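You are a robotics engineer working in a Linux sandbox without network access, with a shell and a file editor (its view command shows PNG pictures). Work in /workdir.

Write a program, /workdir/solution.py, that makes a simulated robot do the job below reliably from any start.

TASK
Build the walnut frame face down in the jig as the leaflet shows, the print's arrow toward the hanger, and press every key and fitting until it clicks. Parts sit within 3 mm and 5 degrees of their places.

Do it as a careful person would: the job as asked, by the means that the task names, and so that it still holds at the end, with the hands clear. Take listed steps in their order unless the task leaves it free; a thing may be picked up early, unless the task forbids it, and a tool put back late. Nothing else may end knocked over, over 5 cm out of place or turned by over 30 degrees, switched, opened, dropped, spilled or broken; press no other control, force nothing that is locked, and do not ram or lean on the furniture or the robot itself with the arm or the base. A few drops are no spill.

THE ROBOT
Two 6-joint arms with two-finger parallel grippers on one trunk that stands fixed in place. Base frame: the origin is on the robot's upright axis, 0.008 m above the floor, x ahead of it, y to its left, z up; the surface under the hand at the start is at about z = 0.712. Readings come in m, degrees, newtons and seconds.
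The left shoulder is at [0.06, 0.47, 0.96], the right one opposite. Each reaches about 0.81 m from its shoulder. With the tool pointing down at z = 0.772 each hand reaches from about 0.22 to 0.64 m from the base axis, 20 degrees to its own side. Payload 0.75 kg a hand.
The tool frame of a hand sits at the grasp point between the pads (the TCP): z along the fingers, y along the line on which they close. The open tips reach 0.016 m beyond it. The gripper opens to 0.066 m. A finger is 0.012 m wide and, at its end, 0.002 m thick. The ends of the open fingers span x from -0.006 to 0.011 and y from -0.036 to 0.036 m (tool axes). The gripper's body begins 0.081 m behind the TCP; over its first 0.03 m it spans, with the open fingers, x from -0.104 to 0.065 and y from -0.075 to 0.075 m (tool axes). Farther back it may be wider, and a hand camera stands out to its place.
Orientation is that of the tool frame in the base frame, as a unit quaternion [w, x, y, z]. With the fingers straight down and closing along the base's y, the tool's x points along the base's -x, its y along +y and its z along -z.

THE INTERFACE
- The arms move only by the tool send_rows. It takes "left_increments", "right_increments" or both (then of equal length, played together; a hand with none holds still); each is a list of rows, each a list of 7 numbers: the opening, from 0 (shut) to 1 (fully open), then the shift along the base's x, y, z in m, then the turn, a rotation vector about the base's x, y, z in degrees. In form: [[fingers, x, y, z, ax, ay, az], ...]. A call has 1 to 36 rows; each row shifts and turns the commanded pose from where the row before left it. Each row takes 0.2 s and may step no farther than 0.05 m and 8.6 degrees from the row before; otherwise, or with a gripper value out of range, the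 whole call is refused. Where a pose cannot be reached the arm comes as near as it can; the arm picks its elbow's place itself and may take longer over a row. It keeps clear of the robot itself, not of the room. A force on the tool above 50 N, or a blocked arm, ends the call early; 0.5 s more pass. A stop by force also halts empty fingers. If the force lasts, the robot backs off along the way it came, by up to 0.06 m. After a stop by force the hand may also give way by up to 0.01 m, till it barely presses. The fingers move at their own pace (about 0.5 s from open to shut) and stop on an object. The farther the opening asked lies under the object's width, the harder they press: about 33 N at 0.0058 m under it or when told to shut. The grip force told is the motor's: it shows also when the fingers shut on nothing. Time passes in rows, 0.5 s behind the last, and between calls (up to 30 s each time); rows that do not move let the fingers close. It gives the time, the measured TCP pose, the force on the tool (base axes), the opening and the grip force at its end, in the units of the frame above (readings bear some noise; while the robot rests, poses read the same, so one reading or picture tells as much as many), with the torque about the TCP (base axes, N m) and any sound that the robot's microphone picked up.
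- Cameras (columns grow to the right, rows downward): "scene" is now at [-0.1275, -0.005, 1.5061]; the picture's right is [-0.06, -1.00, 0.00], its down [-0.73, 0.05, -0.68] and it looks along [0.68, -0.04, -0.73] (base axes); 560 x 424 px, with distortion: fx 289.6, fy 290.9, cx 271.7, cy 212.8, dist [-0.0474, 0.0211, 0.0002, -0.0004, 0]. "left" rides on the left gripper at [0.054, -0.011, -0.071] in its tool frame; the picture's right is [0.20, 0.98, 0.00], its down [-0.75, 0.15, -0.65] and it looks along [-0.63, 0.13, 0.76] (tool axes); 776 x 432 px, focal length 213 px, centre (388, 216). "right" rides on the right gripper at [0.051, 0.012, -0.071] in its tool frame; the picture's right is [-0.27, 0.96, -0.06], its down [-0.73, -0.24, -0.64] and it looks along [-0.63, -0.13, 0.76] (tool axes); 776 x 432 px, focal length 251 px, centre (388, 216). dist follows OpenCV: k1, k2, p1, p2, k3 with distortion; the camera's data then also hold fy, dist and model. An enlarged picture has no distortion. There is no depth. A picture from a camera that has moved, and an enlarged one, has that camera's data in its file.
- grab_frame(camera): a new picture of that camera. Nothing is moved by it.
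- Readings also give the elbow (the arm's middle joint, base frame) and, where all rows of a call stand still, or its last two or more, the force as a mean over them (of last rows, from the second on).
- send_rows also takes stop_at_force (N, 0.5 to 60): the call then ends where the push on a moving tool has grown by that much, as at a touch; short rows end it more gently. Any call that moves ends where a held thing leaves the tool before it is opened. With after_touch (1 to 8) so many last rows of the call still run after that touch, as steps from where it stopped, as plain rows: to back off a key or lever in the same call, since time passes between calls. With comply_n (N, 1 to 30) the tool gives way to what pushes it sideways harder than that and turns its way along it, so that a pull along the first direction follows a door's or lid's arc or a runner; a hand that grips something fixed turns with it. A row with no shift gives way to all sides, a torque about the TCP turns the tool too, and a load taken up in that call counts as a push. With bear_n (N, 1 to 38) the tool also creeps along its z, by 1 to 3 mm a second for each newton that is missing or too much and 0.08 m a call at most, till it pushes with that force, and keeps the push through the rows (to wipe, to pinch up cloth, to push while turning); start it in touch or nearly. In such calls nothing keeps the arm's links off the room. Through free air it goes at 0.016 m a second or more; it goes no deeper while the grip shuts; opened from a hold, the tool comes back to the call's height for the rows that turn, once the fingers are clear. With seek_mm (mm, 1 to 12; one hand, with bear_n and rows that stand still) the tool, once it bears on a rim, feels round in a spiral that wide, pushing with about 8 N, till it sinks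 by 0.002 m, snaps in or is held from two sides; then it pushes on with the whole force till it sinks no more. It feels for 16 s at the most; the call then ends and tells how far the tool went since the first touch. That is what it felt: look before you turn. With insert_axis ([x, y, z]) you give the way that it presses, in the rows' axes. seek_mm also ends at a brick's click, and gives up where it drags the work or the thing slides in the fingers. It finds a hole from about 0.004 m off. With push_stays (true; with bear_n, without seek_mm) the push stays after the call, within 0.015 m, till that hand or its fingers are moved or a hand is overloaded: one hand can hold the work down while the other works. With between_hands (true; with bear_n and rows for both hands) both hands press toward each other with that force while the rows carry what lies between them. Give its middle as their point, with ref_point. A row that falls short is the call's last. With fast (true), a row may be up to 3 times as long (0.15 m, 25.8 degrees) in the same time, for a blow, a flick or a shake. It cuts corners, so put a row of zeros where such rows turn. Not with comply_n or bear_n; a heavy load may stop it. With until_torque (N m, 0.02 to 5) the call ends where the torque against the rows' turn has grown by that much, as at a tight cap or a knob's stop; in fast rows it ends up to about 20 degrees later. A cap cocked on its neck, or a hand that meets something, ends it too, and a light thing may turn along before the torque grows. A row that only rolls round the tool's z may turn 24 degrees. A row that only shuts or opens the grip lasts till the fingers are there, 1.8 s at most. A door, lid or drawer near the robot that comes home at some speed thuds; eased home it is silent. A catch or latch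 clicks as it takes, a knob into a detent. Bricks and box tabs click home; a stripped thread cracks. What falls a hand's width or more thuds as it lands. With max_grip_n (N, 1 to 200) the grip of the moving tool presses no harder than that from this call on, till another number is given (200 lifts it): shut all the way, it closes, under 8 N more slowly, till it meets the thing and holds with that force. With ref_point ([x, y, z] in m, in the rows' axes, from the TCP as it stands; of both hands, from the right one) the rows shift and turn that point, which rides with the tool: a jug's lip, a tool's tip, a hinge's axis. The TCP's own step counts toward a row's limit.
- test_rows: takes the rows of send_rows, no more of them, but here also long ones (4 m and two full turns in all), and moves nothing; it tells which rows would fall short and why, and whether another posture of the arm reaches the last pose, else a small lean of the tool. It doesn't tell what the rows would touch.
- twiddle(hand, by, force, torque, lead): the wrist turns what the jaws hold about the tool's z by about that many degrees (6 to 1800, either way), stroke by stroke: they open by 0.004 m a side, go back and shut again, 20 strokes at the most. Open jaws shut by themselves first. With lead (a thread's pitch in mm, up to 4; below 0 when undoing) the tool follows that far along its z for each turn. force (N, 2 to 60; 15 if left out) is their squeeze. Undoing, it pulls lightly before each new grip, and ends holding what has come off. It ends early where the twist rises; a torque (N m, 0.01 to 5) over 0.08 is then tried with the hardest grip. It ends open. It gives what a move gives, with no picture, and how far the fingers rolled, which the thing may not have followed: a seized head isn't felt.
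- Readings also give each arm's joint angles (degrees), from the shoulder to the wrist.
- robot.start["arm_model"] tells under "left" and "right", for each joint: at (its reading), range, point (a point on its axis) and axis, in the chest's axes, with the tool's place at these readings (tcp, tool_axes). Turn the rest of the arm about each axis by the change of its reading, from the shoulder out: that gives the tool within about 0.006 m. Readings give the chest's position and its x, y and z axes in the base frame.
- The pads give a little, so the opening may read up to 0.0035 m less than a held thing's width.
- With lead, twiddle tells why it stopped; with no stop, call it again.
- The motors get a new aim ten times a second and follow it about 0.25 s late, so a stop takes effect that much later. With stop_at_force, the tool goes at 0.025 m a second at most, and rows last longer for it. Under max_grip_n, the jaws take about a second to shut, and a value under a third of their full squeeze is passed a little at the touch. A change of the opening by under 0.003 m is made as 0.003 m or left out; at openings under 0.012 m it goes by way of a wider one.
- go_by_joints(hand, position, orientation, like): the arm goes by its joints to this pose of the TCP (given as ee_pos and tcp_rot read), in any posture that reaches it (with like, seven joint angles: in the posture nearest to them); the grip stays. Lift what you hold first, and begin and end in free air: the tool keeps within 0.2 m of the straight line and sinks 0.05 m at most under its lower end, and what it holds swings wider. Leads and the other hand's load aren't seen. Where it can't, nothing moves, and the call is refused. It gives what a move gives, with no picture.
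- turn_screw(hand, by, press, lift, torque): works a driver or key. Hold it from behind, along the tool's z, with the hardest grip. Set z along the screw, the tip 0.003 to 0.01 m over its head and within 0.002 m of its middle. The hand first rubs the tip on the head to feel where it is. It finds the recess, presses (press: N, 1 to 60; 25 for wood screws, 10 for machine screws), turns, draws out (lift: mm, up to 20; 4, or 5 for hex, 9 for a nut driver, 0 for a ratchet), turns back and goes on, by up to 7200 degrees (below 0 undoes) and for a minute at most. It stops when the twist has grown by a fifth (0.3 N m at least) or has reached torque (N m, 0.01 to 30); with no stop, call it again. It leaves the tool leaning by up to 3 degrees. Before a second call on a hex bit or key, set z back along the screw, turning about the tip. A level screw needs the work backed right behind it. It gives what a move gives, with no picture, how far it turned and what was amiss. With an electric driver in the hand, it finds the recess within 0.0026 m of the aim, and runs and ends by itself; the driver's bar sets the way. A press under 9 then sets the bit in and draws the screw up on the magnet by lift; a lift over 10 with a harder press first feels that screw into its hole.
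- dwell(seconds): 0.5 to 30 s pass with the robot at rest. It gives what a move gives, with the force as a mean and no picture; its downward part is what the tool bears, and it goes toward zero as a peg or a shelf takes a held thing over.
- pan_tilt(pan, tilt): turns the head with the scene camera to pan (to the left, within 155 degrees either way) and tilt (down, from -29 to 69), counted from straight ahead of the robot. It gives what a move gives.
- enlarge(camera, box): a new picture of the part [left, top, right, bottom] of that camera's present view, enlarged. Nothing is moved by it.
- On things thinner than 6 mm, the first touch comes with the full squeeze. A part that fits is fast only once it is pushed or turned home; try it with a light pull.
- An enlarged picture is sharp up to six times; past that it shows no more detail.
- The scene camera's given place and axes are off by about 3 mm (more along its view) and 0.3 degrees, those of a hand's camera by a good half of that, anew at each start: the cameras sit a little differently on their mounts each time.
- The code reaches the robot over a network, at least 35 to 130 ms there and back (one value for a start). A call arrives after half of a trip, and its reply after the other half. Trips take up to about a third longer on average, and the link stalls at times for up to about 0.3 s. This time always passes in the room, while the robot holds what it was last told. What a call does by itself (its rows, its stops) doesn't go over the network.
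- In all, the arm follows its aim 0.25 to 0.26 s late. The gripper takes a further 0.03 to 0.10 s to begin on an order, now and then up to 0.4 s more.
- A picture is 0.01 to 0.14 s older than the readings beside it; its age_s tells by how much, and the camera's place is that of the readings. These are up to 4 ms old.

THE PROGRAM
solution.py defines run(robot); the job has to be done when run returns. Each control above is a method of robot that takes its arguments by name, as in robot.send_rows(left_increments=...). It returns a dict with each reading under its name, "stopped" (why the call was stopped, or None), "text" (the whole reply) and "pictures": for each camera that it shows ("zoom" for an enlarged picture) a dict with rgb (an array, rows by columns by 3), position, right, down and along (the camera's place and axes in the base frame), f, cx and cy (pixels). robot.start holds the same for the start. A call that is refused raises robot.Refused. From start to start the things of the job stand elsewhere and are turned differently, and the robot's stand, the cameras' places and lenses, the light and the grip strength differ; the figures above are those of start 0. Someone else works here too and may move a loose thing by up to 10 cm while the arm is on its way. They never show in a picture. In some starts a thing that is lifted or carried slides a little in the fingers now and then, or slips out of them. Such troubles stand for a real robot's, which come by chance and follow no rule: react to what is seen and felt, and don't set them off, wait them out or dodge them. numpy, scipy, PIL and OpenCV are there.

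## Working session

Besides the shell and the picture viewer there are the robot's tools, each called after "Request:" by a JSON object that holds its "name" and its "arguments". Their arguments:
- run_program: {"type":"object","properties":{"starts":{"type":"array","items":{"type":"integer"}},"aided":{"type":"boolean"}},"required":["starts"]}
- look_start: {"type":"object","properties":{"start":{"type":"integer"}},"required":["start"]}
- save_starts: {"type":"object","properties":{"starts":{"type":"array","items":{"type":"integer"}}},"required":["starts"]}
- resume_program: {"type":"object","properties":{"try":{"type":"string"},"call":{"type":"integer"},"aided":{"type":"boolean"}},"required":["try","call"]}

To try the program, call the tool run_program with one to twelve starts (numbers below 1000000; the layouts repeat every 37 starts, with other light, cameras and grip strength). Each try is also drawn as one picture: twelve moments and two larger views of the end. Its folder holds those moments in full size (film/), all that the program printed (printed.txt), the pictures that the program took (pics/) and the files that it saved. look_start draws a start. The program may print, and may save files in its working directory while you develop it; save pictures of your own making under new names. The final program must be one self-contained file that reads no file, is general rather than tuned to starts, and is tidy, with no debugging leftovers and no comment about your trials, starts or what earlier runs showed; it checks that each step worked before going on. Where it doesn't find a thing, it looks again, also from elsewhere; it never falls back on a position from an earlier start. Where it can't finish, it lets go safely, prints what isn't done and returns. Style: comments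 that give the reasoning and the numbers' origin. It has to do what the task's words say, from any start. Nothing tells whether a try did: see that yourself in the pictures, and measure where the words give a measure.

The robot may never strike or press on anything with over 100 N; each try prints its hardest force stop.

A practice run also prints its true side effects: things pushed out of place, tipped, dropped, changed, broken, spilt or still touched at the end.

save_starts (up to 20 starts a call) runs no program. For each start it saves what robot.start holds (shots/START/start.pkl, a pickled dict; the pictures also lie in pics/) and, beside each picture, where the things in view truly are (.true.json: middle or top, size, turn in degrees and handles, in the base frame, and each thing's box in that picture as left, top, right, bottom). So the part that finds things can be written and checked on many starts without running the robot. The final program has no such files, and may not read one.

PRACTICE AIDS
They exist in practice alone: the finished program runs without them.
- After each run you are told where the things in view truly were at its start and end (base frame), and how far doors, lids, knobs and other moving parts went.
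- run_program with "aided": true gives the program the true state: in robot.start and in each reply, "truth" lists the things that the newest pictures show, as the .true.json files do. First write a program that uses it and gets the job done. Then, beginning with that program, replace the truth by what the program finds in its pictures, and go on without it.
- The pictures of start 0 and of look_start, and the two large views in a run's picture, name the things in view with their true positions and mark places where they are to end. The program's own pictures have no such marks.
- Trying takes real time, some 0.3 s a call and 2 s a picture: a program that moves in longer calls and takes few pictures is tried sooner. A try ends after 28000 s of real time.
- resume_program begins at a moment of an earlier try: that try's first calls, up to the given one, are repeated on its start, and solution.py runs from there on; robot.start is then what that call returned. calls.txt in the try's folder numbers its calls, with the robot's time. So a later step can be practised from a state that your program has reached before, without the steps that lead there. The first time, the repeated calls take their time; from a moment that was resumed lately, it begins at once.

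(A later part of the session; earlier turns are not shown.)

Request:
{"name": "run_program", "arguments": {"starts": [171,173,174,185,186,187,188,189,190,191,192,193], "aided": false}}

```text
start 171: the program ran to its end; ended at 1207 s after 734 calls; force stops 0; side effects: none; picture: runs/041_start171/film.png
truly, at the start (base frame, m): long moulding middle [0.425, 0.234, 0.743], turned -5.0 degrees; short moulding middle [0.477, 0.304, 0.743], turned 175.0 degrees; long moulding middle [0.416, 0.516, 0.743], turned 177.0 degrees; short moulding middle [0.387, 0.401, 0.743], turned -180.0 degrees; acrylic pane middle [0.393, -0.242, 0.798], turned -96.0 degrees; window mount middle [0.432, -0.246, 0.798], turned -96.0 degrees; red pickup print middle [0.471, -0.25, 0.798], turned -96.0 degrees; studded backing board middle [0.507, -0.254, 0.799], turned -96.0 degrees; retaining button middle [0.329, -0.358, 0.734], turned -74.0 degrees; retaining button middle [0.258, 0.325, 0.734], turned 131.0 degrees; dovetail key middle [0.239, -0.333, 0.734], turned -146.0 degrees; retaining button middle [0.297, -0.136, 0.734], turned -157.0 degrees; sawtooth hanger middle [0.272, 0.087, 0.733], turned -102.0 degrees; wall buffer middle [0.315, 0.197, 0.734], turned -180.0 degrees; walnut frame leaflet middle [0.676, 0.075, 0.86], turned -100.0 degrees; corner sample middle [0.405, -0.629, 0.736], turned -54.0 degrees
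truly, at the end (base frame, m): long moulding middle [0.355, 0.065, 0.761], turned -96.0 degrees; short moulding middle [0.438, 0.154, 0.761], turned 174.0 degrees; long moulding middle [0.5, 0.049, 0.761], turned 84.0 degrees; short moulding middle [0.417, -0.04, 0.761], turned -6.0 degrees; studded backing board middle [0.428, 0.058, 0.77], turned -96.0 degrees; dovetail key middle [0.341, -0.035, 0.762], turned 84.0 degrees; retaining button middle [0.417, -0.038, 0.775], turned -21.0 degrees; dovetail key middle [0.514, 0.148, 0.762], turned -98.0 degrees; retaining button middle [0.438, 0.152, 0.775], turned -56.0 degrees; retaining button middle [0.498, 0.049, 0.775], turned -148.0 degrees; retaining button middle [0.357, 0.065, 0.775], turned -37.0 degrees; sawtooth hanger middle [0.457, 0.054, 0.774], turned -96.0 degrees; wall buffer middle [0.401, 0.12, 0.775], turned -119.0 degrees; wall buffer middle [0.388, 0.003, 0.775], turned 84.0 degrees; corner sample middle [0.254, -0.592, 0.736], turned -86.0 degrees; corner sample middle [0.327, -0.647, 0.736], turned -100.0 degrees
The frame is built, and every key and fitting has clicked.

start 173: the program ran to its end; ended at 1382 s after 689 calls; force stops 0; side effects: none; picture: runs/041_start173/film.png
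truly, at the start (base frame, m): long moulding middle [0.469, 0.357, 0.733], turned 8.0 degrees; short moulding middle [0.418, 0.206, 0.733], turned -1.0 degrees; long moulding middle [0.43, 0.286, 0.733], turned 3.0 degrees; short moulding middle [0.472, 0.46, 0.733], turned -10.0 degrees; acrylic pane middle [0.435, -0.283, 0.793], turned -88.0 degrees; window mount middle [0.477, -0.282, 0.793], turned -88.0 degrees; red pickup print middle [0.52, -0.281, 0.793], turned -88.0 degrees; studded backing board middle [0.559, -0.28, 0.793], turned -88.0 degrees; retaining button middle [0.353, -0.409, 0.723], turned 76.0 degrees; dovetail key middle [0.331, -0.196, 0.724], turned 34.0 degrees; retaining button middle [0.259, 0.081, 0.723], turned 105.0 degrees; dovetail key middle [0.279, -0.245, 0.724], turned 70.0 degrees; retaining button middle [0.334, -0.361, 0.723], turned 35.0 degrees; dovetail key middle [0.376, -0.156, 0.724], turned 24.0 degrees; retaining button middle [0.314, 0.355, 0.723], turned 26.0 degrees; sawtooth hanger middle [0.253, 0.202, 0.722], turned -93.0 degrees
truly, at the end (base frame, m): long moulding middle [0.511, 0.018, 0.753], turned 92.0 degrees; short moulding middle [0.429, 0.122, 0.753], turned -178.0 degrees; long moulding middle [0.354, 0.014, 0.753], turned -88.0 degrees; short moulding middle [0.436, -0.089, 0.753], turned 2.0 degrees; window mount middle [0.433, 0.016, 0.753], turned -88.0 degrees; red pickup print middle [0.433, 0.016, 0.756], turned 92.0 degrees; studded backing board middle [0.433, 0.016, 0.762], turned -89.0 degrees; retaining button middle [0.353, -0.409, 0.723], turned 76.0 degrees; retaining button middle [0.259, 0.081, 0.723], turned 105.0 degrees; dovetail key middle [0.354, -0.095, 0.754], turned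 -88.0 degrees; retaining button middle [0.334, -0.361, 0.723], turned 35.0 degrees; retaining button middle [0.44, 0.116, 0.772], turned -155.0 degrees; sawtooth hanger middle [0.253, 0.202, 0.722], turned -93.0 degrees; wall buffer middle [0.266, -0.168, 0.724], turned 49.0 degrees; label middle [0.378, 0.605, 0.792], turned -88.0 degrees; corner sample middle [0.334, -0.66, 0.725], turned -70.0 degrees
Not done: setting the buttons on, and all that follows it on the leaflet (a button is no longer where it was).

start 174: the program ran to its end; ended at 1245 s after 788 calls; force stops 0; side effects: none; picture: runs/041_start174/film.png
truly, at the start (base frame, m): long moulding middle [0.435, 0.258, 0.735], turned 14.0 degrees; short moulding middle [0.518, 0.435, 0.735], turned 14.0 degrees; long moulding middle [0.439, 0.334, 0.735], turned 0.0 degrees; short moulding middle [0.506, 0.486, 0.735], turned 18.0 degrees; acrylic pane middle [0.423, -0.235, 0.788], turned -96.0 degrees; window mount middle [0.461, -0.239, 0.788], turned -96.0 degrees; red pickup print middle [0.499, -0.243, 0.789], turned -96.0 degrees; studded backing board middle [0.535, -0.246, 0.789], turned -96.0 degrees; dovetail key middle [0.322, 0.014, 0.726], turned -164.0 degrees; retaining button middle [0.29, 0.238, 0.725], turned 26.0 degrees; retaining button middle [0.302, -0.062, 0.725], turned 159.0 degrees; dovetail key middle [0.404, -0.129, 0.726], turned -175.0 degrees; retaining button middle [0.331, -0.283, 0.725], turned -49.0 degrees; retaining button middle [0.31, 0.158, 0.725], turned -140.0 degrees; sawtooth hanger middle [0.498, -0.371, 0.725], turned 143.0 degrees; wall buffer middle [0.304, -0.014, 0.726], turned -66.0 degrees
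truly, at the end (base frame, m): long moulding middle [0.382, 0.071, 0.752], turned -96.0 degrees; short moulding middle [0.462, 0.158, 0.752], turned 174.0 degrees; long moulding middle [0.524, 0.056, 0.752], turned 84.0 degrees; short moulding middle [0.443, -0.032, 0.752], turned -6.0 degrees; studded backing board middle [0.453, 0.064, 0.761], turned -96.0 degrees; retaining button middle [0.462, 0.156, 0.766], turned -157.0 degrees; retaining button middle [0.522, 0.057, 0.766], turned -176.0 degrees; dovetail key middle [0.536, 0.153, 0.753], turned 85.0 degrees; retaining button middle [0.443, -0.03, 0.766], turned 3.0 degrees; retaining button middle [0.384, 0.07, 0.766], turned 135.0 degrees; sawtooth hanger middle [0.481, 0.061, 0.765], turned -96.0 degrees; wall buffer middle [0.415, 0.01, 0.766], turned 108.0 degrees; corner sample middle [0.307, -0.566, 0.728], turned -62.0 degrees; corner sample middle [0.359, -0.641, 0.728], turned -100.0 degrees; label middle [0.475, 0.654, 0.795], turned -96.0 degrees; corner sample middle [0.218, -0.737, 0.728], turned -138.0 degrees
The frame is built, and every key and fitting has clicked.

start 185: the program ran to its end; ended at 1436 s after 835 calls; force stops 0; side effects: none; picture: runs/041_start185/film.png
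truly, at the start (base frame, m): long moulding middle [0.472, 0.16, 0.728], turned 2.0 degrees; short moulding middle [0.569, 0.224, 0.728], turned -165.0 degrees; long moulding middle [0.466, 0.415, 0.728], turned 16.0 degrees; short moulding middle [0.572, 0.328, 0.728], turned -9.0 degrees; acrylic pane middle [0.489, -0.319, 0.787], turned -88.0 degrees; window mount middle [0.531, -0.318, 0.788], turned -88.0 degrees; red pickup print middle [0.573, -0.316, 0.788], turned -88.0 degrees; studded backing board middle [0.612, -0.315, 0.788], turned -88.0 degrees; retaining button middle [0.438, 0.278, 0.718], turned 17.0 degrees; dovetail key middle [0.386, -0.384, 0.719], turned 7.0 degrees; retaining button middle [0.324, 0.009, 0.718], turned 7.0 degrees; dovetail key middle [0.396, -0.436, 0.719], turned -156.0 degrees; dovetail key middle [0.455, -0.428, 0.719], turned 60.0 degrees; retaining button middle [0.306, 0.068, 0.718], turned 114.0 degrees; sawtooth hanger middle [0.333, -0.232, 0.717], turned 124.0 degrees; wall buffer middle [0.306, 0.159, 0.719], turned -14.0 degrees
truly, at the end (base frame, m): long moulding middle [0.405, -0.022, 0.747], turned -88.0 degrees; short moulding middle [0.48, 0.086, 0.747], turned -178.0 degrees; long moulding middle [0.563, -0.016, 0.747], turned 92.0 degrees; short moulding middle [0.487, -0.124, 0.747], turned 2.0 degrees; studded backing board middle [0.483, -0.02, 0.757], turned -88.0 degrees; retaining button middle [0.481, 0.084, 0.762], turned 126.0 degrees; retaining button middle [0.408, -0.022, 0.762], turned 14.0 degrees; retaining button middle [0.487, -0.122, 0.762], turned 104.0 degrees; retaining button middle [0.56, -0.016, 0.762], turned 117.0 degrees; sawtooth hanger middle [0.515, -0.019, 0.761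], turned -89.0 degrees; wall buffer middle [0.449, -0.084, 0.763], turned 17.0 degrees; wall buffer middle [0.445, 0.043, 0.763], turned -158.0 degrees; label middle [0.428, 0.569, 0.787], turned -88.0 degrees; label feeder middle [0.471, 0.571, 0.749], turned -88.0 degrees; mailer right inner wall middle [0.375, 0.696, 0.713], turned to -0.0 degrees (shut 90.0, open 0.0); corner sample middle [0.38, -0.752, 0.72], turned -118.0 degrees
truly, parts that move: mailer right inner wall turns from 90 (shut) to 0 (open) degrees: -0 at the start, -0 to -0 on the way, -0 at the end
The frame is built, and every key and fitting has clicked.

start 186: the program ran to its end; ended at 1411 s after 814 calls; force stops 0; side effects: none; picture: runs/041_start186/film.png
truly, at the start (base frame, m): long moulding middle [0.472, 0.298, 0.738], turned -177.0 degrees; short moulding middle [0.422, 0.165, 0.738], turned -177.0 degrees; long moulding middle [0.456, 0.228, 0.738], turned 2.0 degrees; short moulding middle [0.418, 0.376, 0.738], turned 175.0 degrees; acrylic pane middle [0.527, -0.334, 0.793], turned -86.0 degrees; window mount middle [0.566, -0.332, 0.793], turned -86.0 degrees; red pickup print middle [0.605, -0.329, 0.793], turned -86.0 degrees; studded backing board middle [0.641, -0.326, 0.793], turned -86.0 degrees; dovetail key middle [0.325, -0.132, 0.729], turned -165.0 degrees; retaining button middle [0.496, -0.356, 0.728], turned 33.0 degrees; dovetail key middle [0.339, -0.373, 0.729], turned -15.0 degrees; retaining button middle [0.301, -0.222, 0.728], turned 140.0 degrees; dovetail key middle [0.331, 0.088, 0.729], turned -74.0 degrees; retaining button middle [0.335, -0.01, 0.728], turned 87.0 degrees; retaining button middle [0.569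, -0.206, 0.728], turned 74.0 degrees; sawtooth hanger middle [0.371, -0.047, 0.728], turned 148.0 degrees
truly, at the end (base frame, m): long moulding middle [0.579, -0.03, 0.756], turned 94.0 degrees; short moulding middle [0.5, 0.062, 0.756], turned -176.0 degrees; long moulding middle [0.434, -0.04, 0.756], turned -86.0 degrees; short moulding middle [0.514, -0.132, 0.756], turned 4.0 degrees; red pickup print middle [0.507, -0.034, 0.759], turned 94.0 degrees; studded backing board middle [0.507, -0.035, 0.765], turned -86.0 degrees; dovetail key middle [0.425, 0.059, 0.757], turned -176.0 degrees; retaining button middle [0.513, -0.13, 0.77], turned 67.0 degrees; dovetail key middle [0.589, -0.129, 0.757], turned -176.0 degrees; retaining button middle [0.436, -0.04, 0.77], turned 53.0 degrees; dovetail key middle [0.575, 0.07, 0.757], turned -86.0 degrees; retaining button middle [0.5, 0.06, 0.77], turned 135.0 degrees; retaining button middle [0.577, -0.03, 0.77], turned 107.0 degrees; sawtooth hanger middle [0.536, -0.033, 0.769], turned -86.0 degrees; wall buffer middle [0.478, -0.095, 0.77], turned 109.0 degrees; wall buffer middle [0.47, 0.021, 0.77], turned -143.0 degrees
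The frame is built, and every key and fitting has clicked.

start 187: the program ran to its end; ended at 1429 s after 820 calls; force stops 0; side effects: none; picture: runs/041_start187/film.png
truly, at the start (base frame, m): long moulding middle [0.444, 0.288, 0.745], turned 7.0 degrees; short moulding middle [0.454, 0.341, 0.745], turned -177.0 degrees; long moulding middle [0.318, 0.415, 0.745], turned -177.0 degrees; short moulding middle [0.389, 0.506, 0.745], turned 16.0 degrees; acrylic pane middle [0.502, -0.205, 0.798], turned -83.0 degrees; window mount middle [0.54, -0.201, 0.798], turned -83.0 degrees; red pickup print middle [0.578, -0.196, 0.798], turned -83.0 degrees; studded backing board middle [0.612, -0.192, 0.798], turned -83.0 degrees; dovetail key middle [0.288, 0.071, 0.736], turned -168.0 degrees; retaining button middle [0.307, 0.31, 0.735], turned 68.0 degrees; retaining button middle [0.589, -0.059, 0.735], turned -36.0 degrees; dovetail key middle [0.423, -0.341, 0.736], turned -101.0 degrees; retaining button middle [0.343, -0.019, 0.735], turned -7.0 degrees; dovetail key middle [0.281, 0.166, 0.736], turned -105.0 degrees; retaining button middle [0.386, -0.239, 0.735], turned 112.0 degrees; sawtooth hanger middle [0.384, -0.097, 0.735], turned -101.0 degrees
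truly, at the end (base frame, m): long moulding middle [0.395, 0.083, 0.762], turned -83.0 degrees; short moulding middle [0.453, 0.186, 0.762], turned -173.0 degrees; long moulding middle [0.535, 0.101, 0.762], turned 97.0 degrees; short moulding middle [0.476, -0.002, 0.762], turned 7.0 degrees; studded backing board middle [0.465, 0.092, 0.771], turned -83.0 degrees; retaining button middle [0.454, 0.184, 0.775], turned -102.0 degrees; retaining button middle [0.396, 0.084, 0.775], turned -29.0 degrees; dovetail key middle [0.404, -0.013, 0.763], turned 97.0 degrees; retaining button middle [0.533, 0.101, 0.775], turned -17.0 degrees; dovetail key middle [0.526, 0.197, 0.763], turned -83.0 degrees; retaining button middle [0.476, 0.0, 0.775], turned 167.0 degrees; sawtooth hanger middle [0.494, 0.095, 0.774], turned -82.0 degrees; wall buffer middle [0.441, 0.031, 0.776], turned -24.0 degrees; label middle [0.356, 0.673, 0.805], turned -83.0 degrees; label feeder middle [0.399, 0.679, 0.767], turned -83.0 degrees; corner sample middle [0.422, -0.606, 0.738], turned -118.0 degrees
The frame is built, and every key and fitting has clicked.

start 188: the program ran to its end; ended at 1429 s after 832 calls; force stops 0; side effects: none; picture: runs/041_start188/film.png
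truly, at the start (base frame, m): long moulding middle [0.52, 0.273, 0.733], turned -176.0 degrees; short moulding middle [0.519, 0.132, 0.733], turned -166.0 degrees; long moulding middle [0.438, 0.362, 0.733], turned -2.0 degrees; short moulding middle [0.426, 0.205, 0.733], turned 167.0 degrees; acrylic pane middle [0.444, -0.356, 0.789], turned -95.0 degrees; window mount middle [0.484, -0.359, 0.789], turned -95.0 degrees; red pickup print middle [0.524, -0.363, 0.789], turned -95.0 degrees; studded backing board middle [0.561, -0.367, 0.789], turned -95.0 degrees; dovetail key middle [0.331, -0.032, 0.724], turned -120.0 degrees; retaining button middle [0.366, -0.227, 0.723], turned -159.0 degrees; dovetail key middle [0.327, -0.352, 0.724], turned -51.0 degrees; retaining button middle [0.332, 0.306, 0.723], turned 120.0 degrees; retaining button middle [0.247, -0.428, 0.723], turned 59.0 degrees; sawtooth hanger middle [0.322, 0.152, 0.722], turned -8.0 degrees; wall buffer middle [0.298, -0.457, 0.724], turned -49.0 degrees; walnut frame leaflet middle [0.731, -0.118, 0.85], turned -98.0 degrees
truly, at the end (base frame, m): long moulding middle [0.4, -0.05, 0.751], turned -95.0 degrees; short moulding middle [0.484, 0.042, 0.751], turned 175.0 degrees; long moulding middle [0.549, -0.064, 0.751], turned 85.0 degrees; short moulding middle [0.465, -0.156, 0.751], turned -5.0 degrees; studded backing board middle [0.475, -0.057, 0.76], turned -95.0 degrees; dovetail key middle [0.407, 0.052, 0.752], turned 175.0 degrees; retaining button middle [0.402, -0.05, 0.765], turned 104.0 degrees; retaining button middle [0.483, 0.04, 0.765], turned 58.0 degrees; retaining button middle [0.465, -0.154, 0.765], turned -177.0 degrees; retaining button middle [0.547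, -0.064, 0.765], turned -14.0 degrees; sawtooth hanger middle [0.505, -0.06, 0.764], turned -96.0 degrees; label middle [0.493, 0.534, 0.792], turned -95.0 degrees; corner sample middle [0.269, -0.744, 0.725], turned -50.0 degrees; mailer right front ear middle [0.386, 0.747, 0.718], turned to -0.0 degrees (shut 90.0, open 0.0); mailer right inner wall middle [0.458, 0.666, 0.718], turned to -0.0 degrees (shut 90.0, open 0.0); corner sample middle [0.385, -0.762, 0.725], turned -99.0 degrees
truly, parts that move: mailer right front ear turns from 90 (shut) to 0 (open) degrees: -0 at the start, -0 to -0 on the way, -0 at the end; mailer right inner wall turns from 90 (shut) to 0 (open) degrees: -0 at the start, -0 to -0 on the way, -0 at the end
The frame is built, and every key and fitting has clicked.

start 189: the program ran to its end; ended at 547 s after 239 calls; force stops 0; side effects: none; picture: runs/041_start189/film.png
truly, at the start (base frame, m): long moulding middle [0.522, 0.123, 0.738], turned -4.0 degrees; short moulding middle [0.476, 0.297, 0.738], turned -25.0 degrees; long moulding middle [0.399, 0.412, 0.738], turned 19.0 degrees; short moulding middle [0.531, 0.212, 0.738], turned -175.0 degrees; acrylic pane middle [0.507, -0.36, 0.793], turned -89.0 degrees; window mount middle [0.546, -0.36, 0.793], turned -89.0 degrees; red pickup print middle [0.586, -0.359, 0.793], turned -89.0 degrees; studded backing board middle [0.622, -0.359, 0.793], turned -89.0 degrees; dovetail key middle [0.463, -0.424, 0.729], turned -153.0 degrees; retaining button middle [0.337, -0.339, 0.728], turned -161.0 degrees; dovetail key middle [0.397, -0.406, 0.729], turned 91.0 degrees; retaining button middle [0.357, -0.168, 0.728], turned 75.0 degrees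; dovetail key middle [0.335, 0.183, 0.729], turned -98.0 degrees; retaining button middle [0.321, 0.078, 0.728], turned 146.0 degrees; dovetail key middle [0.398, -0.222, 0.729], turned 160.0 degrees; retaining button middle [0.394, -0.475, 0.728], turned 114.0 degrees
truly, at the end (base frame, m): long moulding middle [0.43, -0.061, 0.756], turned -89.0 degrees; short moulding middle [0.47, 0.262, 0.737], turned -15.0 degrees; long moulding middle [0.576, -0.059, 0.756], turned 91.0 degrees; short moulding middle [0.531, 0.211, 0.738], turned -176.0 degrees; acrylic pane middle [0.507, -0.36, 0.793], turned -89.0 degrees; window mount middle [0.546, -0.36, 0.793], turned -89.0 degrees; red pickup print middle [0.586, -0.359, 0.793], turned -89.0 degrees; studded backing board middle [0.622, -0.359, 0.793], turned -89.0 degrees; dovetail key middle [0.463, -0.424, 0.729], turned -153.0 degrees; retaining button middle [0.337, -0.339, 0.728], turned -161.0 degrees; dovetail key middle [0.397, -0.406, 0.729], turned 91.0 degrees; retaining button middle [0.357, -0.168, 0.728], turned 75.0 degrees; retaining button middle [0.321, 0.078, 0.728], turned 146.0 degrees; dovetail key middle [0.398, -0.222, 0.729], turned 160.0 degrees; retaining button middle [0.394, -0.475, 0.728], turned 114.0 degrees; sawtooth hanger middle [0.313, 0.267, 0.728], turned -80.0 degrees
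Not done: laying the right moulding, and all that follows it on the leaflet (something lies where the short was to be set down).

start 190: the program ran to its end; ended at 1247 s after 745 calls; force stops 0; side effects: none; picture: runs/041_start190/film.png
truly, at the start (base frame, m): long moulding middle [0.42, 0.232, 0.737], turned -3.0 degrees; short moulding middle [0.527, 0.476, 0.737], turned -85.0 degrees; long moulding middle [0.427, 0.331, 0.737], turned 1.0 degrees; short moulding middle [0.37, 0.403, 0.737], turned 177.0 degrees; acrylic pane middle [0.497, -0.239, 0.79], turned -89.0 degrees; window mount middle [0.534, -0.238, 0.79], turned -89.0 degrees; red pickup print middle [0.572, -0.237, 0.79], turned -89.0 degrees; studded backing board middle [0.606, -0.237, 0.79], turned -89.0 degrees; dovetail key middle [0.325, 0.191, 0.729], turned 83.0 degrees; retaining button middle [0.337, -0.058, 0.728], turned -148.0 degrees; dovetail key middle [0.379, -0.281, 0.729], turned -32.0 degrees; retaining button middle [0.376, -0.093, 0.728], turned -158.0 degrees; dovetail key middle [0.319, -0.181, 0.729], turned 64.0 degrees; retaining button middle [0.303, 0.001, 0.728], turned 64.0 degrees; dovetail key middle [0.396, -0.38, 0.729], turned 75.0 degrees; sawtooth hanger middle [0.315, 0.046, 0.727], turned -67.0 degrees
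truly, at the end (base frame, m): long moulding middle [0.42, 0.06, 0.754], turned -89.0 degrees; short moulding middle [0.491, -0.032, 0.754], turned 1.0 degrees; long moulding middle [0.559, 0.062, 0.754], turned 91.0 degrees; short moulding middle [0.488, 0.155, 0.754], turned -179.0 degrees; studded backing board middle [0.49, 0.062, 0.762], turned -89.0 degrees; dovetail key middle [0.561, 0.158, 0.755], turned 91.0 degrees; retaining button middle [0.557, 0.062, 0.767], turned -103.0 degrees; retaining button middle [0.422, 0.06, 0.767], turned -114.0 degrees; retaining button middle [0.488, 0.153, 0.767], turned -161.0 degrees; retaining button middle [0.491, -0.03, 0.767], turned -45.0 degrees; sawtooth hanger middle [0.518, 0.062, 0.766], turned -89.0 degrees; wall buffer middle [0.457, 0.117, 0.767], turned -129.0 degrees; wall buffer middle [0.459, 0.005, 0.767], turned -102.0 degrees; label middle [0.442, 0.651, 0.797], turned -89.0 degrees; corner sample middle [0.396, -0.626, 0.73], turned -112.0 degrees; label feeder middle [0.485, 0.651, 0.759], turned -89.0 degrees
The frame is built, and every key and fitting has clicked.

start 191: the program ran to its end; ended at 1537 s after 891 calls; force stops 0; side effects: none; picture: runs/041_start191/film.png
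truly, at the start (base frame, m): long moulding middle [0.531, 0.219, 0.746], turned 1.0 degrees; short moulding middle [0.5, 0.273, 0.746], turned 6.0 degrees; long moulding middle [0.518, 0.326, 0.746], turned 3.0 degrees; short moulding middle [0.557, 0.4, 0.746], turned 5.0 degrees; acrylic pane middle [0.563, -0.292, 0.805], turned -85.0 degrees; window mount middle [0.605, -0.288, 0.805], turned -85.0 degrees; red pickup print middle [0.647, -0.284, 0.805], turned -85.0 degrees; studded backing board middle [0.686, -0.281, 0.805], turned -85.0 degrees; dovetail key middle [0.387, -0.031, 0.737], turned -24.0 degrees; retaining button middle [0.551, 0.459, 0.735], turned 14.0 degrees; dovetail key middle [0.351, 0.037, 0.737], turned -1.0 degrees; retaining button middle [0.358, 0.191, 0.735], turned 79.0 degrees; dovetail key middle [0.509, -0.37, 0.737], turned -177.0 degrees; retaining button middle [0.503, -0.182, 0.735], turned -66.0 degrees; dovetail key middle [0.457, -0.404, 0.737], turned 53.0 degrees; retaining button middle [0.405, -0.226, 0.735], turned 67.0 degrees
truly, at the end (base frame, m): long moulding middle [0.462, 0.0, 0.765], turned -85.0 degrees; short moulding middle [0.53, 0.112, 0.765], turned -175.0 degrees; long moulding middle [0.619, 0.015, 0.765], turned 95.0 degrees; short moulding middle [0.55, -0.098, 0.765], turned 5.0 degrees; studded backing board middle [0.539, 0.006, 0.775], turned -85.0 degrees; retaining button middle [0.531, 0.11, 0.78], turned -66.0 degrees; dovetail key middle [0.612, 0.122, 0.766], turned 97.0 degrees; retaining button middle [0.617, 0.014, 0.78], turned -140.0 degrees; retaining button middle [0.464, 0.0, 0.78], turned -16.0 degrees; retaining button middle [0.55, -0.096, 0.78], turned 118.0 degrees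; sawtooth hanger middle [0.571, 0.009, 0.779], turned -85.0 degrees; wall buffer middle [0.509, -0.061, 0.78], turned -98.0 degrees; wall buffer middle [0.497, 0.066, 0.78], turned -40.0 degrees; label middle [0.449, 0.591, 0.804], turned -85.0 degrees; mailer right inner wall middle [0.389, 0.715, 0.731], turned to -0.0 degrees (shut 90.0, open 0.0); mailer right front ear middle [0.304, 0.781, 0.731], turned to -0.0 degrees (shut 90.0, open 0.0)
truly, parts that move: mailer right inner wall turns from 90 (shut) to 0 (open) degrees: -0 at the start, -0 to -0 on the way, -0 at the end; mailer right front ear turns from 90 (shut) to 0 (open) degrees: -0 at the start, -0 to -0 on the way, -0 at the end
The frame is built, and every key and fitting has clicked.

start 192: the program ran to its end; ended at 1349 s after 753 calls; force stops 0; side effects: none; picture: runs/041_start192/film.png
truly, at the start (base frame, m): long moulding middle [0.521, 0.158, 0.733], turned 2.0 degrees; short moulding middle [0.478, 0.28, 0.733], turned -2.0 degrees; long moulding middle [0.463, 0.379, 0.733], turned 42.0 degrees; short moulding middle [0.453, 0.21, 0.733], turned 179.0 degrees; acrylic pane middle [0.487, -0.363, 0.79], turned -88.0 degrees; window mount middle [0.527, -0.361, 0.79], turned -88.0 degrees; red pickup print middle [0.568, -0.359, 0.79], turned -88.0 degrees; studded backing board middle [0.605, -0.358, 0.79], turned -88.0 degrees; dovetail key middle [0.325, 0.119, 0.724], turned 118.0 degrees; retaining button middle [0.284, -0.194, 0.723], turned 100.0 degrees; dovetail key middle [0.492, -0.232, 0.724], turned -150.0 degrees; retaining button middle [0.288, 0.363, 0.723], turned -9.0 degrees; retaining button middle [0.42, -0.466, 0.723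], turned -75.0 degrees; dovetail key middle [0.356, -0.304, 0.724], turned 105.0 degrees; retaining button middle [0.386, -0.398, 0.723], turned -109.0 degrees; sawtooth hanger middle [0.377, 0.149, 0.723], turned -72.0 degrees
truly, at the end (base frame, m): long moulding middle [0.403, -0.066, 0.751], turned -88.0 degrees; short moulding middle [0.482, -0.162, 0.751], turned 3.0 degrees; long moulding middle [0.552, -0.059, 0.751], turned 92.0 degrees; short moulding middle [0.473, 0.037, 0.751], turned -178.0 degrees; studded backing board middle [0.477, -0.063, 0.761], turned -88.0 degrees; retaining button middle [0.55, -0.059, 0.766], turned 44.0 degrees; retaining button middle [0.473, 0.035, 0.766], turned 98.0 degrees; retaining button middle [0.482, -0.16, 0.766], turned 78.0 degrees; retaining button middle [0.405, -0.066, 0.766], turned 161.0 degrees; sawtooth hanger middle [0.507, -0.062, 0.765], turned -88.0 degrees; label middle [0.416, 0.525, 0.793], turned -88.0 degrees; mailer right inner wall middle [0.363, 0.652, 0.719], turned to -0.0 degrees (shut 90.0, open 0.0); mailer right front ear middle [0.281, 0.722, 0.719], turned to -0.0 degrees (shut 90.0, open 0.0); mailer right wall top middle [0.362, 0.683, 0.719], turned to -0.0 degrees (shut 90.0, open 0.0); label feeder middle [0.459, 0.527, 0.755], turned -88.0 degrees; mailer right outer wall middle [0.36, 0.716, 0.719], turned to -0.0 degrees (shut 90.0, open 0.0)
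truly, parts that move: mailer right inner wall turns from 90 (shut) to 0 (open) degrees: -0 at the start, -0 to -0 on the way, -0 at the end; mailer right front ear turns from 90 (shut) to 0 (open) degrees: -0 at the start, -0 to -0 on the way, -0 at the end; mailer right wall top turns from 90 (shut) to 0 (open) degrees: -0 at the start, -0 to -0 on the way, -0 at the end; mailer right outer wall turns from 90 (shut) to 0 (open) degrees: -0 at the start, -0 to -0 on the way, -0 at the end
The frame is built, and every key and fitting has clicked.

start 193: the program ran to its end; ended at 1481 s after 833 calls; force stops 0; side effects: none; picture: runs/041_start193/film.png
truly, at the start (base frame, m): long moulding middle [0.459, 0.394, 0.739], turned -17.0 degrees; short moulding middle [0.45, 0.135, 0.739], turned -5.0 degrees; long moulding middle [0.55, 0.312, 0.739], turned -2.0 degrees; short moulding middle [0.495, 0.214, 0.739], turned -10.0 degrees; acrylic pane middle [0.546, -0.359, 0.799], turned -84.0 degrees; window mount middle [0.589, -0.355, 0.799], turned -84.0 degrees; red pickup print middle [0.632, -0.35, 0.799], turned -84.0 degrees; studded backing board middle [0.671, -0.346, 0.799], turned -84.0 degrees; dovetail key middle [0.357, -0.119, 0.729], turned 97.0 degrees; retaining button middle [0.419, -0.445, 0.728], turned 140.0 degrees; dovetail key middle [0.359, -0.413, 0.729], turned 49.0 degrees; retaining button middle [0.366, 0.234, 0.728], turned 84.0 degrees; retaining button middle [0.463, -0.299, 0.728], turned 119.0 degrees; retaining button middle [0.39, -0.252, 0.728], turned 159.0 degrees; sawtooth hanger middle [0.318, 0.074, 0.728], turned 165.0 degrees; wall buffer middle [0.434, -0.348, 0.729], turned -29.0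 degrees
truly, at the end (base frame, m): long moulding middle [0.6, -0.052, 0.758], turned 96.0 degrees; short moulding middle [0.509, 0.045, 0.758], turned -174.0 degrees; long moulding middle [0.441, -0.069, 0.758], turned -84.0 degrees; short moulding middle [0.532, -0.167, 0.758], turned 6.0 degrees; studded backing board middle [0.519, -0.061, 0.768], turned -84.0 degrees; retaining button middle [0.531, -0.165, 0.774], turned 175.0 degrees; retaining button middle [0.509, 0.043, 0.774], turned 41.0 degrees; retaining button middle [0.443, -0.069, 0.774], turned -41.0 degrees; retaining button middle [0.597, -0.052, 0.774], turned -90.0 degrees; sawtooth hanger middle [0.552, -0.057, 0.773], turned -84.0 degrees; wall buffer middle [0.476, 0.0, 0.774], turned -23.0 degrees; label middle [0.421, 0.522, 0.797], turned -84.0 degrees; mailer right front ear middle [0.273, 0.71, 0.723], turned to -0.0 degrees (shut 90.0, open 0.0); mailer right inner wall middle [0.359, 0.645, 0.723], turned to -0.0 degrees (shut 90.0, open 0.0); mailer right wall top middle [0.356, 0.676, 0.723], turned to -0.0 degrees (shut 90.0, open 0.0); mailer right outer wall middle [0.353, 0.709, 0.723], turned to -0.0 degrees (shut 90.0, open 0.0)
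truly, parts that move: mailer right inner wall turns from 90 (shut) to 0 (open) degrees: -0 at the start, -0 to -0 on the way, -0 at the end; mailer right front ear turns from 90 (shut) to 0 (open) degrees: -0 at the start, -0 to -0 on the way, -0 at the end; mailer right wall top turns from 90 (shut) to 0 (open) degrees: -0 at the start, -0 to -0 on the way, -0 at the end; mailer right outer wall turns from 90 (shut) to 0 (open) degrees: -0 at the start, -0 to -0 on the way, -0 at the end
The frame is built, and every key and fitting has clicked.
```

```bash
cd /workdir; ls runs/041_start173 | head -20; ls runs/041_start173/pics | tail -150 | grep png | tr '\n' ' '; tail -5 runs/041_start173/calls.txt | cut -c1-250; cat exp/raw.py; cat exp/e15.py; cat exp/hook.py
```

```text
calls.txt
film
film.png
pics
printed.txt
solution.py
636_zoom.png 637_zoom.png 638_zoom.png 639_zoom.png 640_zoom.png 643_zoom.png 648_right.png 649_zoom.png 650_zoom.png 651_zoom.png 652_zoom.png 653_zoom.png 657_zoom.png 658_zoom.png 659_zoom.png 660_zoom.png 661_zoom.png 662_zoom.png 663_zoom.png 664_zoom.png 665_zoom.png 666_zoom.png 667_zoom.png 668_zoom.png 669_zoom.png 670_zoom.png 671_zoom.png 672_zoom.png 675_zoom.png 680_right.png 681_zoom.png 682_zoom.png 683_zoom.png 684_zoom.png 685_zoom.png 688_zoom.png 689_zoom.png 690_zoom.png 691_zoom.png 692_zoom.png 693_zoom.png 694_zoom.png 695_zoom.png 696_zoom.png 697_zoom.png 698_zoom.png 699_zoom.png 700_zoom.png 701_zoom.png 702_zoom.png 703_zoom.png 707_zoom.png 712_right.png 713_zoom.png 714_zoom.png 715_zoom.png 716_zoom.png 717_zoom.png 720_zoom.png 721_zoom.png 722_zoom.png 723_zoom.png 724_zoom.png 725_zoom.png 726_zoom.png 727_zoom.png 728_zoom.png 729_zoom.png 730_zoom.png 731_zoom.png 732_zoom.png 733_zoom.png 734_zoom.png 735_zoom.png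 739_zoom.png 685 1371.9 s send_rows
686 1372.7 s send_rows
687 1372.8 s enlarge
688 1374.5 s send_rows
689 1382.4 s send_rows
import sys,glob,cv2,numpy as np
sys.path.insert(0,'/workdir/exp')
from dev import logpics,loadpic
ims=[]
for a in sys.argv[3:]:
    r,n=a.split(':'); G=logpics('/workdir/runs/'+r); l=next(l for l in G if l['n']>=int(n)); im=loadpic(l['file'])['rgb'][...,::-1]
    im=(255*(im/255.)**0.65).astype(np.uint8); im=cv2.resize(im,(int(776*float(sys.argv[2])),int(432*float(sys.argv[2]))),interpolation=cv2.INTER_AREA); cv2.putText(im,'%s %d'%(r[9:],l['n']),(3,20),0,0.6,(0,255,255),2); ims.append(im)
c=int(sys.argv[1]); ims+=[ims[0]*0]*(-len(ims)%c)
cv2.imwrite('/workdir/v/m.png',np.vstack([np.hstack(ims[i:i+c]) for i in range(0,len(ims),c)]))
def go(robot):
    w=Worker(robot)
    try: w.attempt(w.prepare); save_state(w); note('parts',[b.kind for b in w.bench.of(*LOOSE)],w.bench.scale); whole(w)
    finally: w.withdraw()


# ---- dev only ----
import pickle,time,os,sys,io,traceback
np.set_printoptions(precision=2,suppress=True,linewidth=220)
LOG=[]; T0=time.time(); OUT=open('out.txt','w')
def tw(t): return np.r_[t[:3]/MM,t[3:]/DEG]
def note(*a): print('[%d %ds]'%(len(LOG)+BASE[0],time.time()-T0),*a,file=OUT,flush=True)
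BASE=[0]
_call=Link.call
def call(self,name,**kw):
    t=time.time(); r=_call(self,name,**kw)
    LOG.append(dict(n=len(LOG)+1+BASE[0],name=name,kw=kw,real=time.time()-t,r={k:v for k,v in r.items() if k!='pictures'},last={k:v for k,v in self.readings.items() if k not in('pictures','truth')}))
    return r
Link.call=call
_follow=Arm.follow
FOL=[]
def follow(self,path,*a,**k):
    q0=self.joints; r=_follow(self,path,*a,**k); q=self.joints
    FOL.append(dict(n=len(LOG)+BASE[0],side=self.side,q0=q0,goal=path[-1],prev=path[-2] if len(path)>1 else q0,q=q,err=tw(difference(self.chain.tool(q),self.chain.tool(path[-1])))))
    return r
Arm.follow=follow
class P(pickle.Pickler):
    def persistent_id(self,o):
        if isinstance(o,Link): return 'link'
        if isinstance(o,type) and globals().get(o.__name__) is o and o.__module__==Link.__module__: return 'class:'+o.__name__
def save_state(w,name=None):
    n=len(LOG)+BASE[0]; P(open(name or 'state%d.pkl'%n,'wb')).dump(w); note('state saved',n)
def load_state(robot,d,n):
    link=Link(robot); BASE[0]=n
    class U(pickle.Unpickler):
        def persistent_load(self,i): return link if i=='link' else globals()[i[6:]]
    w=U(open('/workdir/runs/%s/state%d.pkl'%(d,n),'rb')).load()
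    for b in w.bench.of('jig','rack',*LOOSE,*SHEETS)+[a.held for a in w.arms if a.held]: b.shape=make_shape(b.kind,w.bench.scale)
    w.left.aim=w.right.aim=np.eye(4); w.bench.snags=getattr(w.bench,"snags",[]); w.shunned=getattr(w,'shunned',[])
    return w
def save_log(robot):
    pickle.dump(LOG,open('log.pkl','wb')); pickle.dump(FOL,open('fol.pkl','wb')); pickle.dump({k:v for k,v in robot.start.items() if k!='pictures'},open('start.pkl','wb'))
SNAP=[0]
def snap(view,bodies,used,text=''):
    im=(255*(view.rgb[...,::-1]/255.)**0.65).astype(np.uint8).copy()
    for b in used:
        e=Edges(view,b,bodies,5)
        if not len(e): continue
        e.measure(3)
        for p,s in zip(e.uv,e.support()): cv2.circle(im,tuple(np.round(p*16).astype(int)),16,(0,255,0) if s>0.3 else (0,0,255),-1,cv2.LINE_AA,4)
    SNAP[0]+=1; cv2.putText(im,'%d %s'%(len(LOG)+BASE[0],text),(3,24),0,0.8,(0,255,255),2); cv2.imwrite('s%04d_%03d.jpg'%(len(LOG)+BASE[0],SNAP[0]),im)
def run(robot):
    try: go(robot)
    except Exception: note(*[l.strip()[:140] for l in traceback.format_exc().splitlines() if l.startswith("  File") or not l.startswith(" ")][-5:]); print(traceback.format_exc().splitlines()[-1])
    finally: save_log(robot)
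_hold=Worker.hold_up
def hold_up(self,arm,view,things,*a,**k):
    V=view if isinstance(view,list) else [view]; th=things; things=[b[0] if isinstance(b,tuple) else b for b in th]; T={b:b.T.copy() for b in things}; t0=V[0].T.copy(); f=_hold(self,arm,view,th,*a,**k)
    note(' look',arm.side[0],tw(difference(V[0].T,t0)).round(1),'jig %.2f/%d'%f[self.bench.jig],*['| %s%s %.2f/%d %s'%(b.kind,'*'*(b.hand is not None),*f[b],tw(difference(b.T,T[b])).round(1)[slice(None) if b.hand else [0,1,5]]) for b in things if f[b][1]])
    for v in V: snap(v,self.bench.bodies+arm.riders(),list(f)+arm.riders()[:1])
    return f
Worker.hold_up=hold_up
_lower=Arm.lower_to
def lower_to(self,*a,**k):
    n=len(LOG); m=_lower(self,*a,**k); note(' lower',len(LOG)-n,tw(m).round(1),self.reading('force')); return m
Arm.lower_to=lower_to
_take=Worker.take
def take(self,part,how):
    note('take',part.kind,how.arm.side,how.grasp.label,(part.middle*1e3).round()); r=_take(self,part,how); note(' width %.1f of %.1f'%(how.arm.width/MM,how.grasp.width/MM) if r else 'NOT THERE',how.arm.reading('finger_force')); return r
Worker.take=take
def truth(robot,w,names):
    out=[]
    for t in w.link.call('grab_frame',camera='scene').get('truth',[]):
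        if any(n in t['name'] for n in names): out.append(t); note('  true',t['name'],t['centre'],t['yaw'],t['tilt'])
    return out
def extra(r): return [l for l in r['text'].splitlines() if not l.startswith(('left','right','chest','head','time_s'))]
_c2=Link.call
def call(self,name,**kw):
    r=_c2(self,name,**kw)
    if r.get('stopped') or r.get('heard'): note('  >>',r.get('stopped'),r.get('heard'))
    return r
Link.call=call
def whole(w,first=0,last=99):
    for a,b in vars(Worker.__new__(Worker)).items(): pass
    for a in('astray','chosen','source'): setattr(w,a,getattr(w,a,None))
    for i,(name,m,thing) in enumerate(w.steps()):
        if i>last: return
        if i<first:
            if isinstance(thing,Seat): thing.part=min([b for b in w.mounted if b.kind==thing.kind],key=lambda b:norm(b.middle-thing.T[:3,3]))
            continue
        note('STEP',i,name); w.attempt(m,thing); save_state(w); save_log(w.link.robot)
    for a in w.arms: a.park()
    note('ALL DONE clicks',len(w.link.clicked)); w.link.picture('scene',np.r_[View(w.lens).project(w.bench.jig.middle)-(60,45),View(w.lens).project(w.bench.jig.middle)+(60,45)])
```

View /workdir/runs/041_start173/film.png

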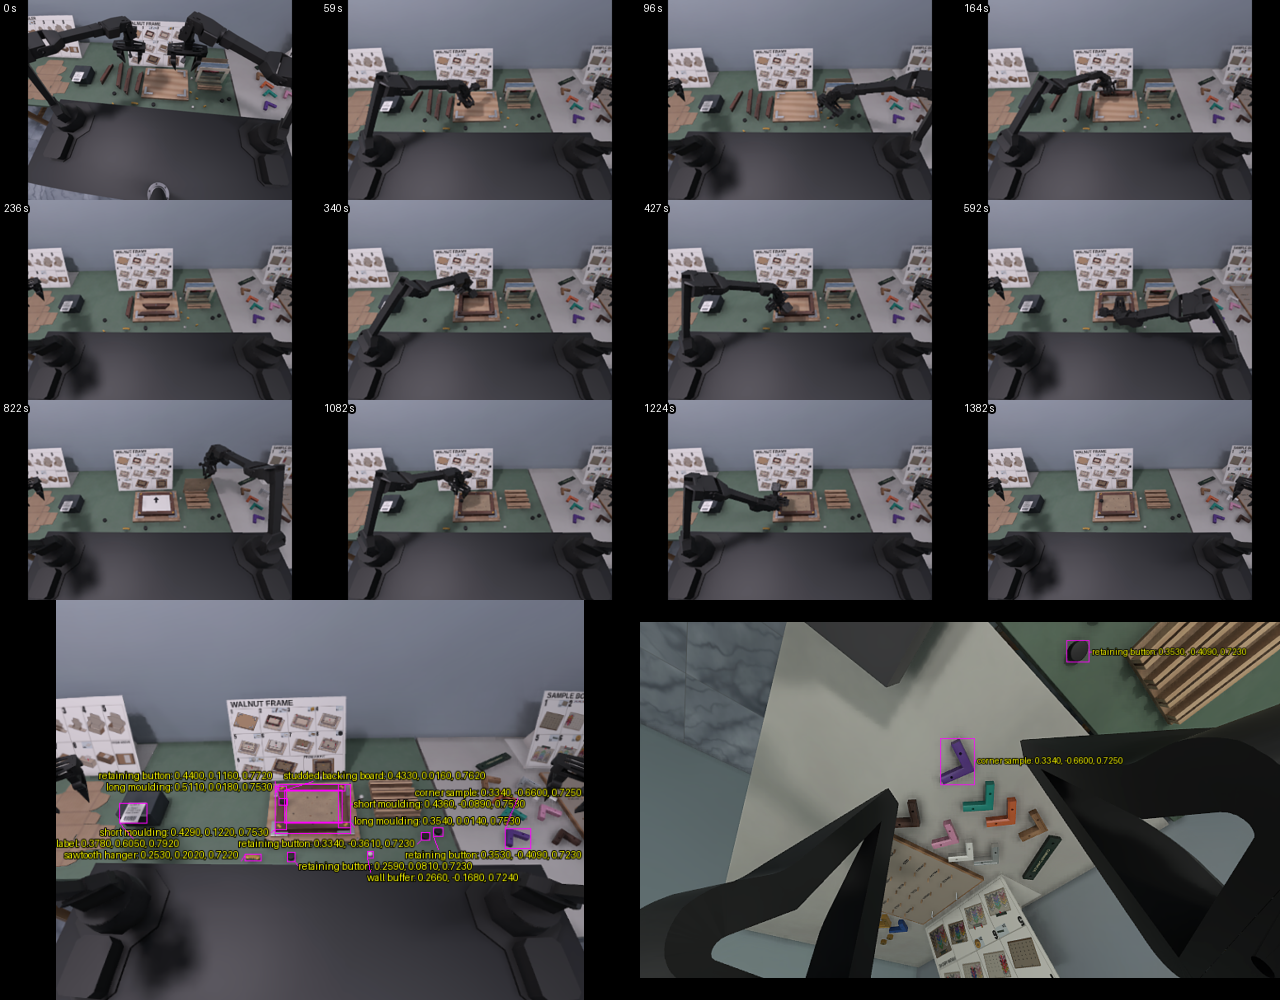

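View /workdir/runs/041_start189/film.png

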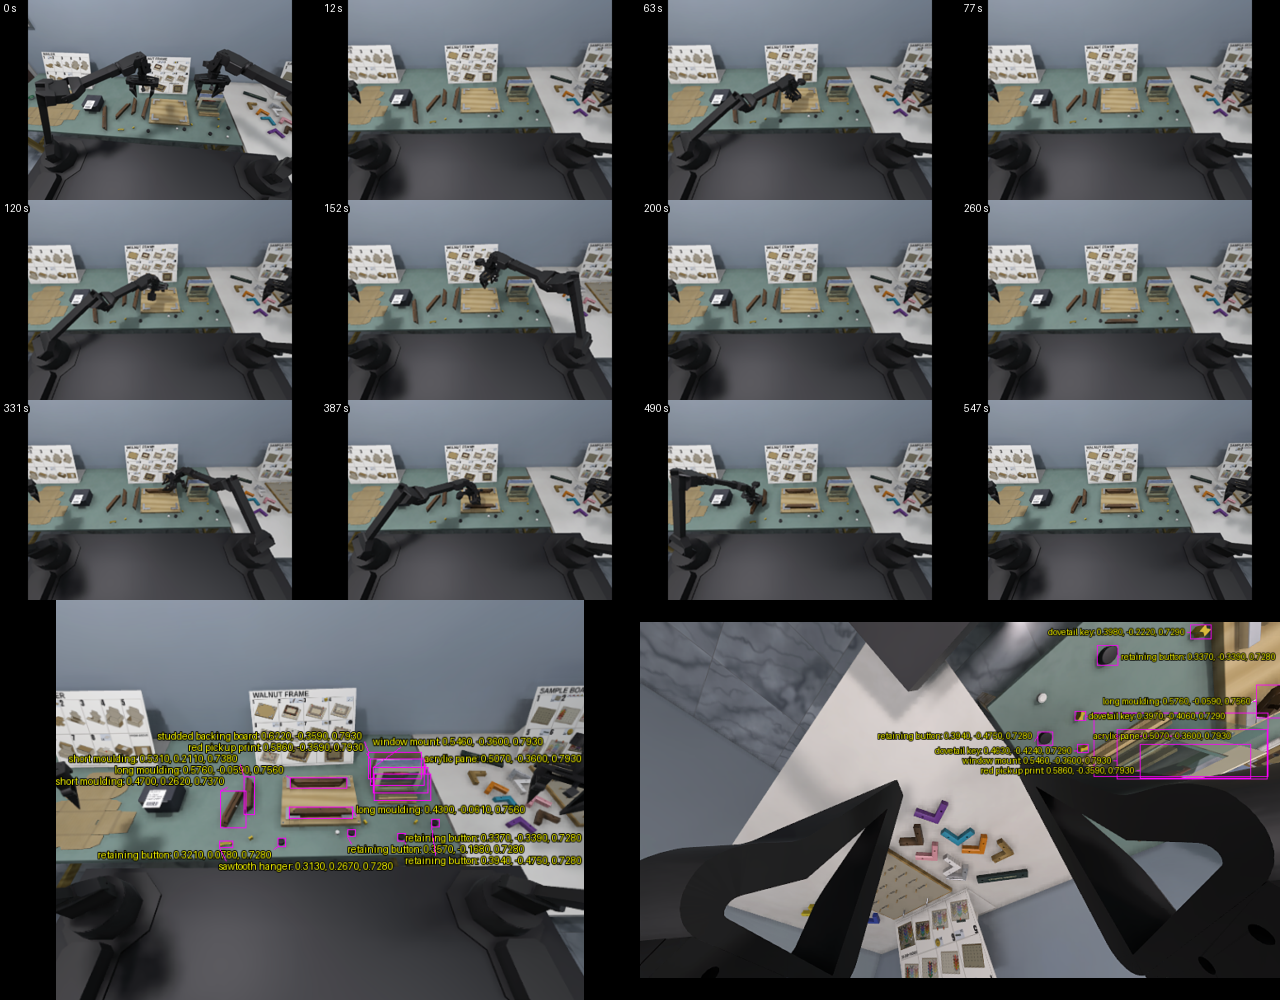

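```bash
cd /workdir && cat > exp/pm.py <<'EOF'
import sys,glob,cv2,numpy as np
ims=[]; r=sys.argv[3]
for a in sys.argv[4:]:
    f=glob.glob('/workdir/runs/%s/pics/%03d_*.png'%(r,int(a)))[0]; im=cv2.imread(f)
    im=(255*(im/255.)**0.65).astype(np.uint8); im=cv2.resize(im,(int(776*float(sys.argv[2])),int(432*float(sys.argv[2]))),interpolation=cv2.INTER_AREA); cv2.putText(im,a,(3,20),0,0.6,(0,255,255),2); ims.append(im)
c=int(sys.argv[1]); ims+=[ims[0]*0]*(-len(ims)%c)
cv2.imwrite('/workdir/v/m.png',np.vstack([np.hstack(ims[i:i+c]) for i in range(0,len(ims),c)]))
EOF
python3 exp/pm.py 2 0.7 041_start173 643 675 707 739; ls runs/041_start173/pics | grep png | sed -n '/^5[6-9]/p;/^6[0-4]/p' | sed 's/.png//' | tr '\n' ' '; echo; ls runs/041_start189/pics | grep png | sed 's/.png//;s/_zoom/z/' | tr '\n' ' '; cat exp/fake.py | head -80
```

```text
560_zoom 561_zoom 562_zoom 563_zoom 564_zoom 568_zoom 571_left 572_zoom 573_zoom 574_zoom 575_zoom 576_zoom 579_zoom 580_zoom 581_zoom 582_zoom 583_zoom 584_zoom 585_zoom 586_zoom 589_zoom 591_zoom 594_left 595_zoom 596_zoom 597_zoom 598_zoom 599_zoom 602_zoom 603_zoom 604_zoom 605_zoom 606_zoom 607_zoom 608_zoom 609_zoom 612_zoom 617_right 618_zoom 619_zoom 620_zoom 621_zoom 622_zoom 625_zoom 626_zoom 627_zoom 628_zoom 629_zoom 630_zoom 631_zoom 632_zoom 633_zoom 634_zoom 635_zoom 636_zoom 637_zoom 638_zoom 639_zoom 640_zoom 643_zoom 648_right 649_zoom 
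000_left 000_right 000_scene 002_scene 006z 007z 009z 010z 011z 012z 013z 014z 017_left 019_left 022_left 024_left 027_left 030_left 032_left 036_scene 039z 040z 041z 042z 043z 044z 045z 046z 049_left 051_left 054_left 056_left 059_left 061_left 064_left 066_left 069_left 073_right 075_right 078_right 080_right 082_right 085_right 087_right 089_right 092_right 094z 095z 096z 097z 098z 099z 100z 101z 105_left 112_left 119_right 126_right 129_right 133_right 136_right 141_right 144z 145z 146z 147z 148z 149z 150z 151z 154_right 159_right 162_right 166_right 171_left 180_left 183_left 188_left 191_left 200z 201z 202z 203z 205z 206z 207z 208z 209z 210z 211z 212z 213z 215z 216z 217z 218z 219z 220z 221z 223_left 229_left 234_left 240_left 245_left 250_left 256_left 261_left 266_left from dev import *
class Fake:
    Refused=KeyError
    def __init__(s,k): s.start=pickle.load(open('/workdir/shots/%d/start.pkl'%k,'rb'))
def fake_worker(k,B):
    w=Worker(Fake(k)); w.bench=B
    for a in w.arms: a.bench=B
    return w
if __name__=='__main__':
    v,B=pickle.load(open('/tmp/f14.pkl','rb'))[0]; w=fake_worker(0,B)
    t=time.time(); print(w.left.room(w.left.joints),time.time()-t)
    for a,p in ((w.left,(0.45,0.3,0.8)),(w.right,(0.45,0.0,0.8)),(w.right,(.25,-.58,1.02))):
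        t=time.time(); P=a.route(a.within_reach(pose(tool_axes(-30*a.sign,10),p))); print(len(P),time.time()-t,len(a.rows(P,.04)))
def offline(d,n):
    link=Link(Fake(0)); L=pickle.load(open('/workdir/runs/%s/log.pkl'%d,'rb')); link.readings=[l for l in L if l['n']==n][0]['last']
    class U(pickle.Unpickler):
        def persistent_load(self,i): return link if i=='link' else globals()[i[6:]]
    return U(open('/workdir/runs/%s/state%d.pkl'%(d,n),'rb')).load()
def views_of(w,run):
    """call number -> view, with the calibrated chain and no trim"""
    G={l['n']:l for l in logpics('/workdir/runs/'+run)}
    def get(n):
        l=G[n]; w.link.readings=l['last']
        if l['cam']=='scene': v=View(loadpic(l['file'])); v.T=w.eye; return v,None
        a=getattr(w,l['cam']); a.trim=np.eye(4); return View(loadpic(l['file']),a.pose,a.mount,a.side),a
    return get
```

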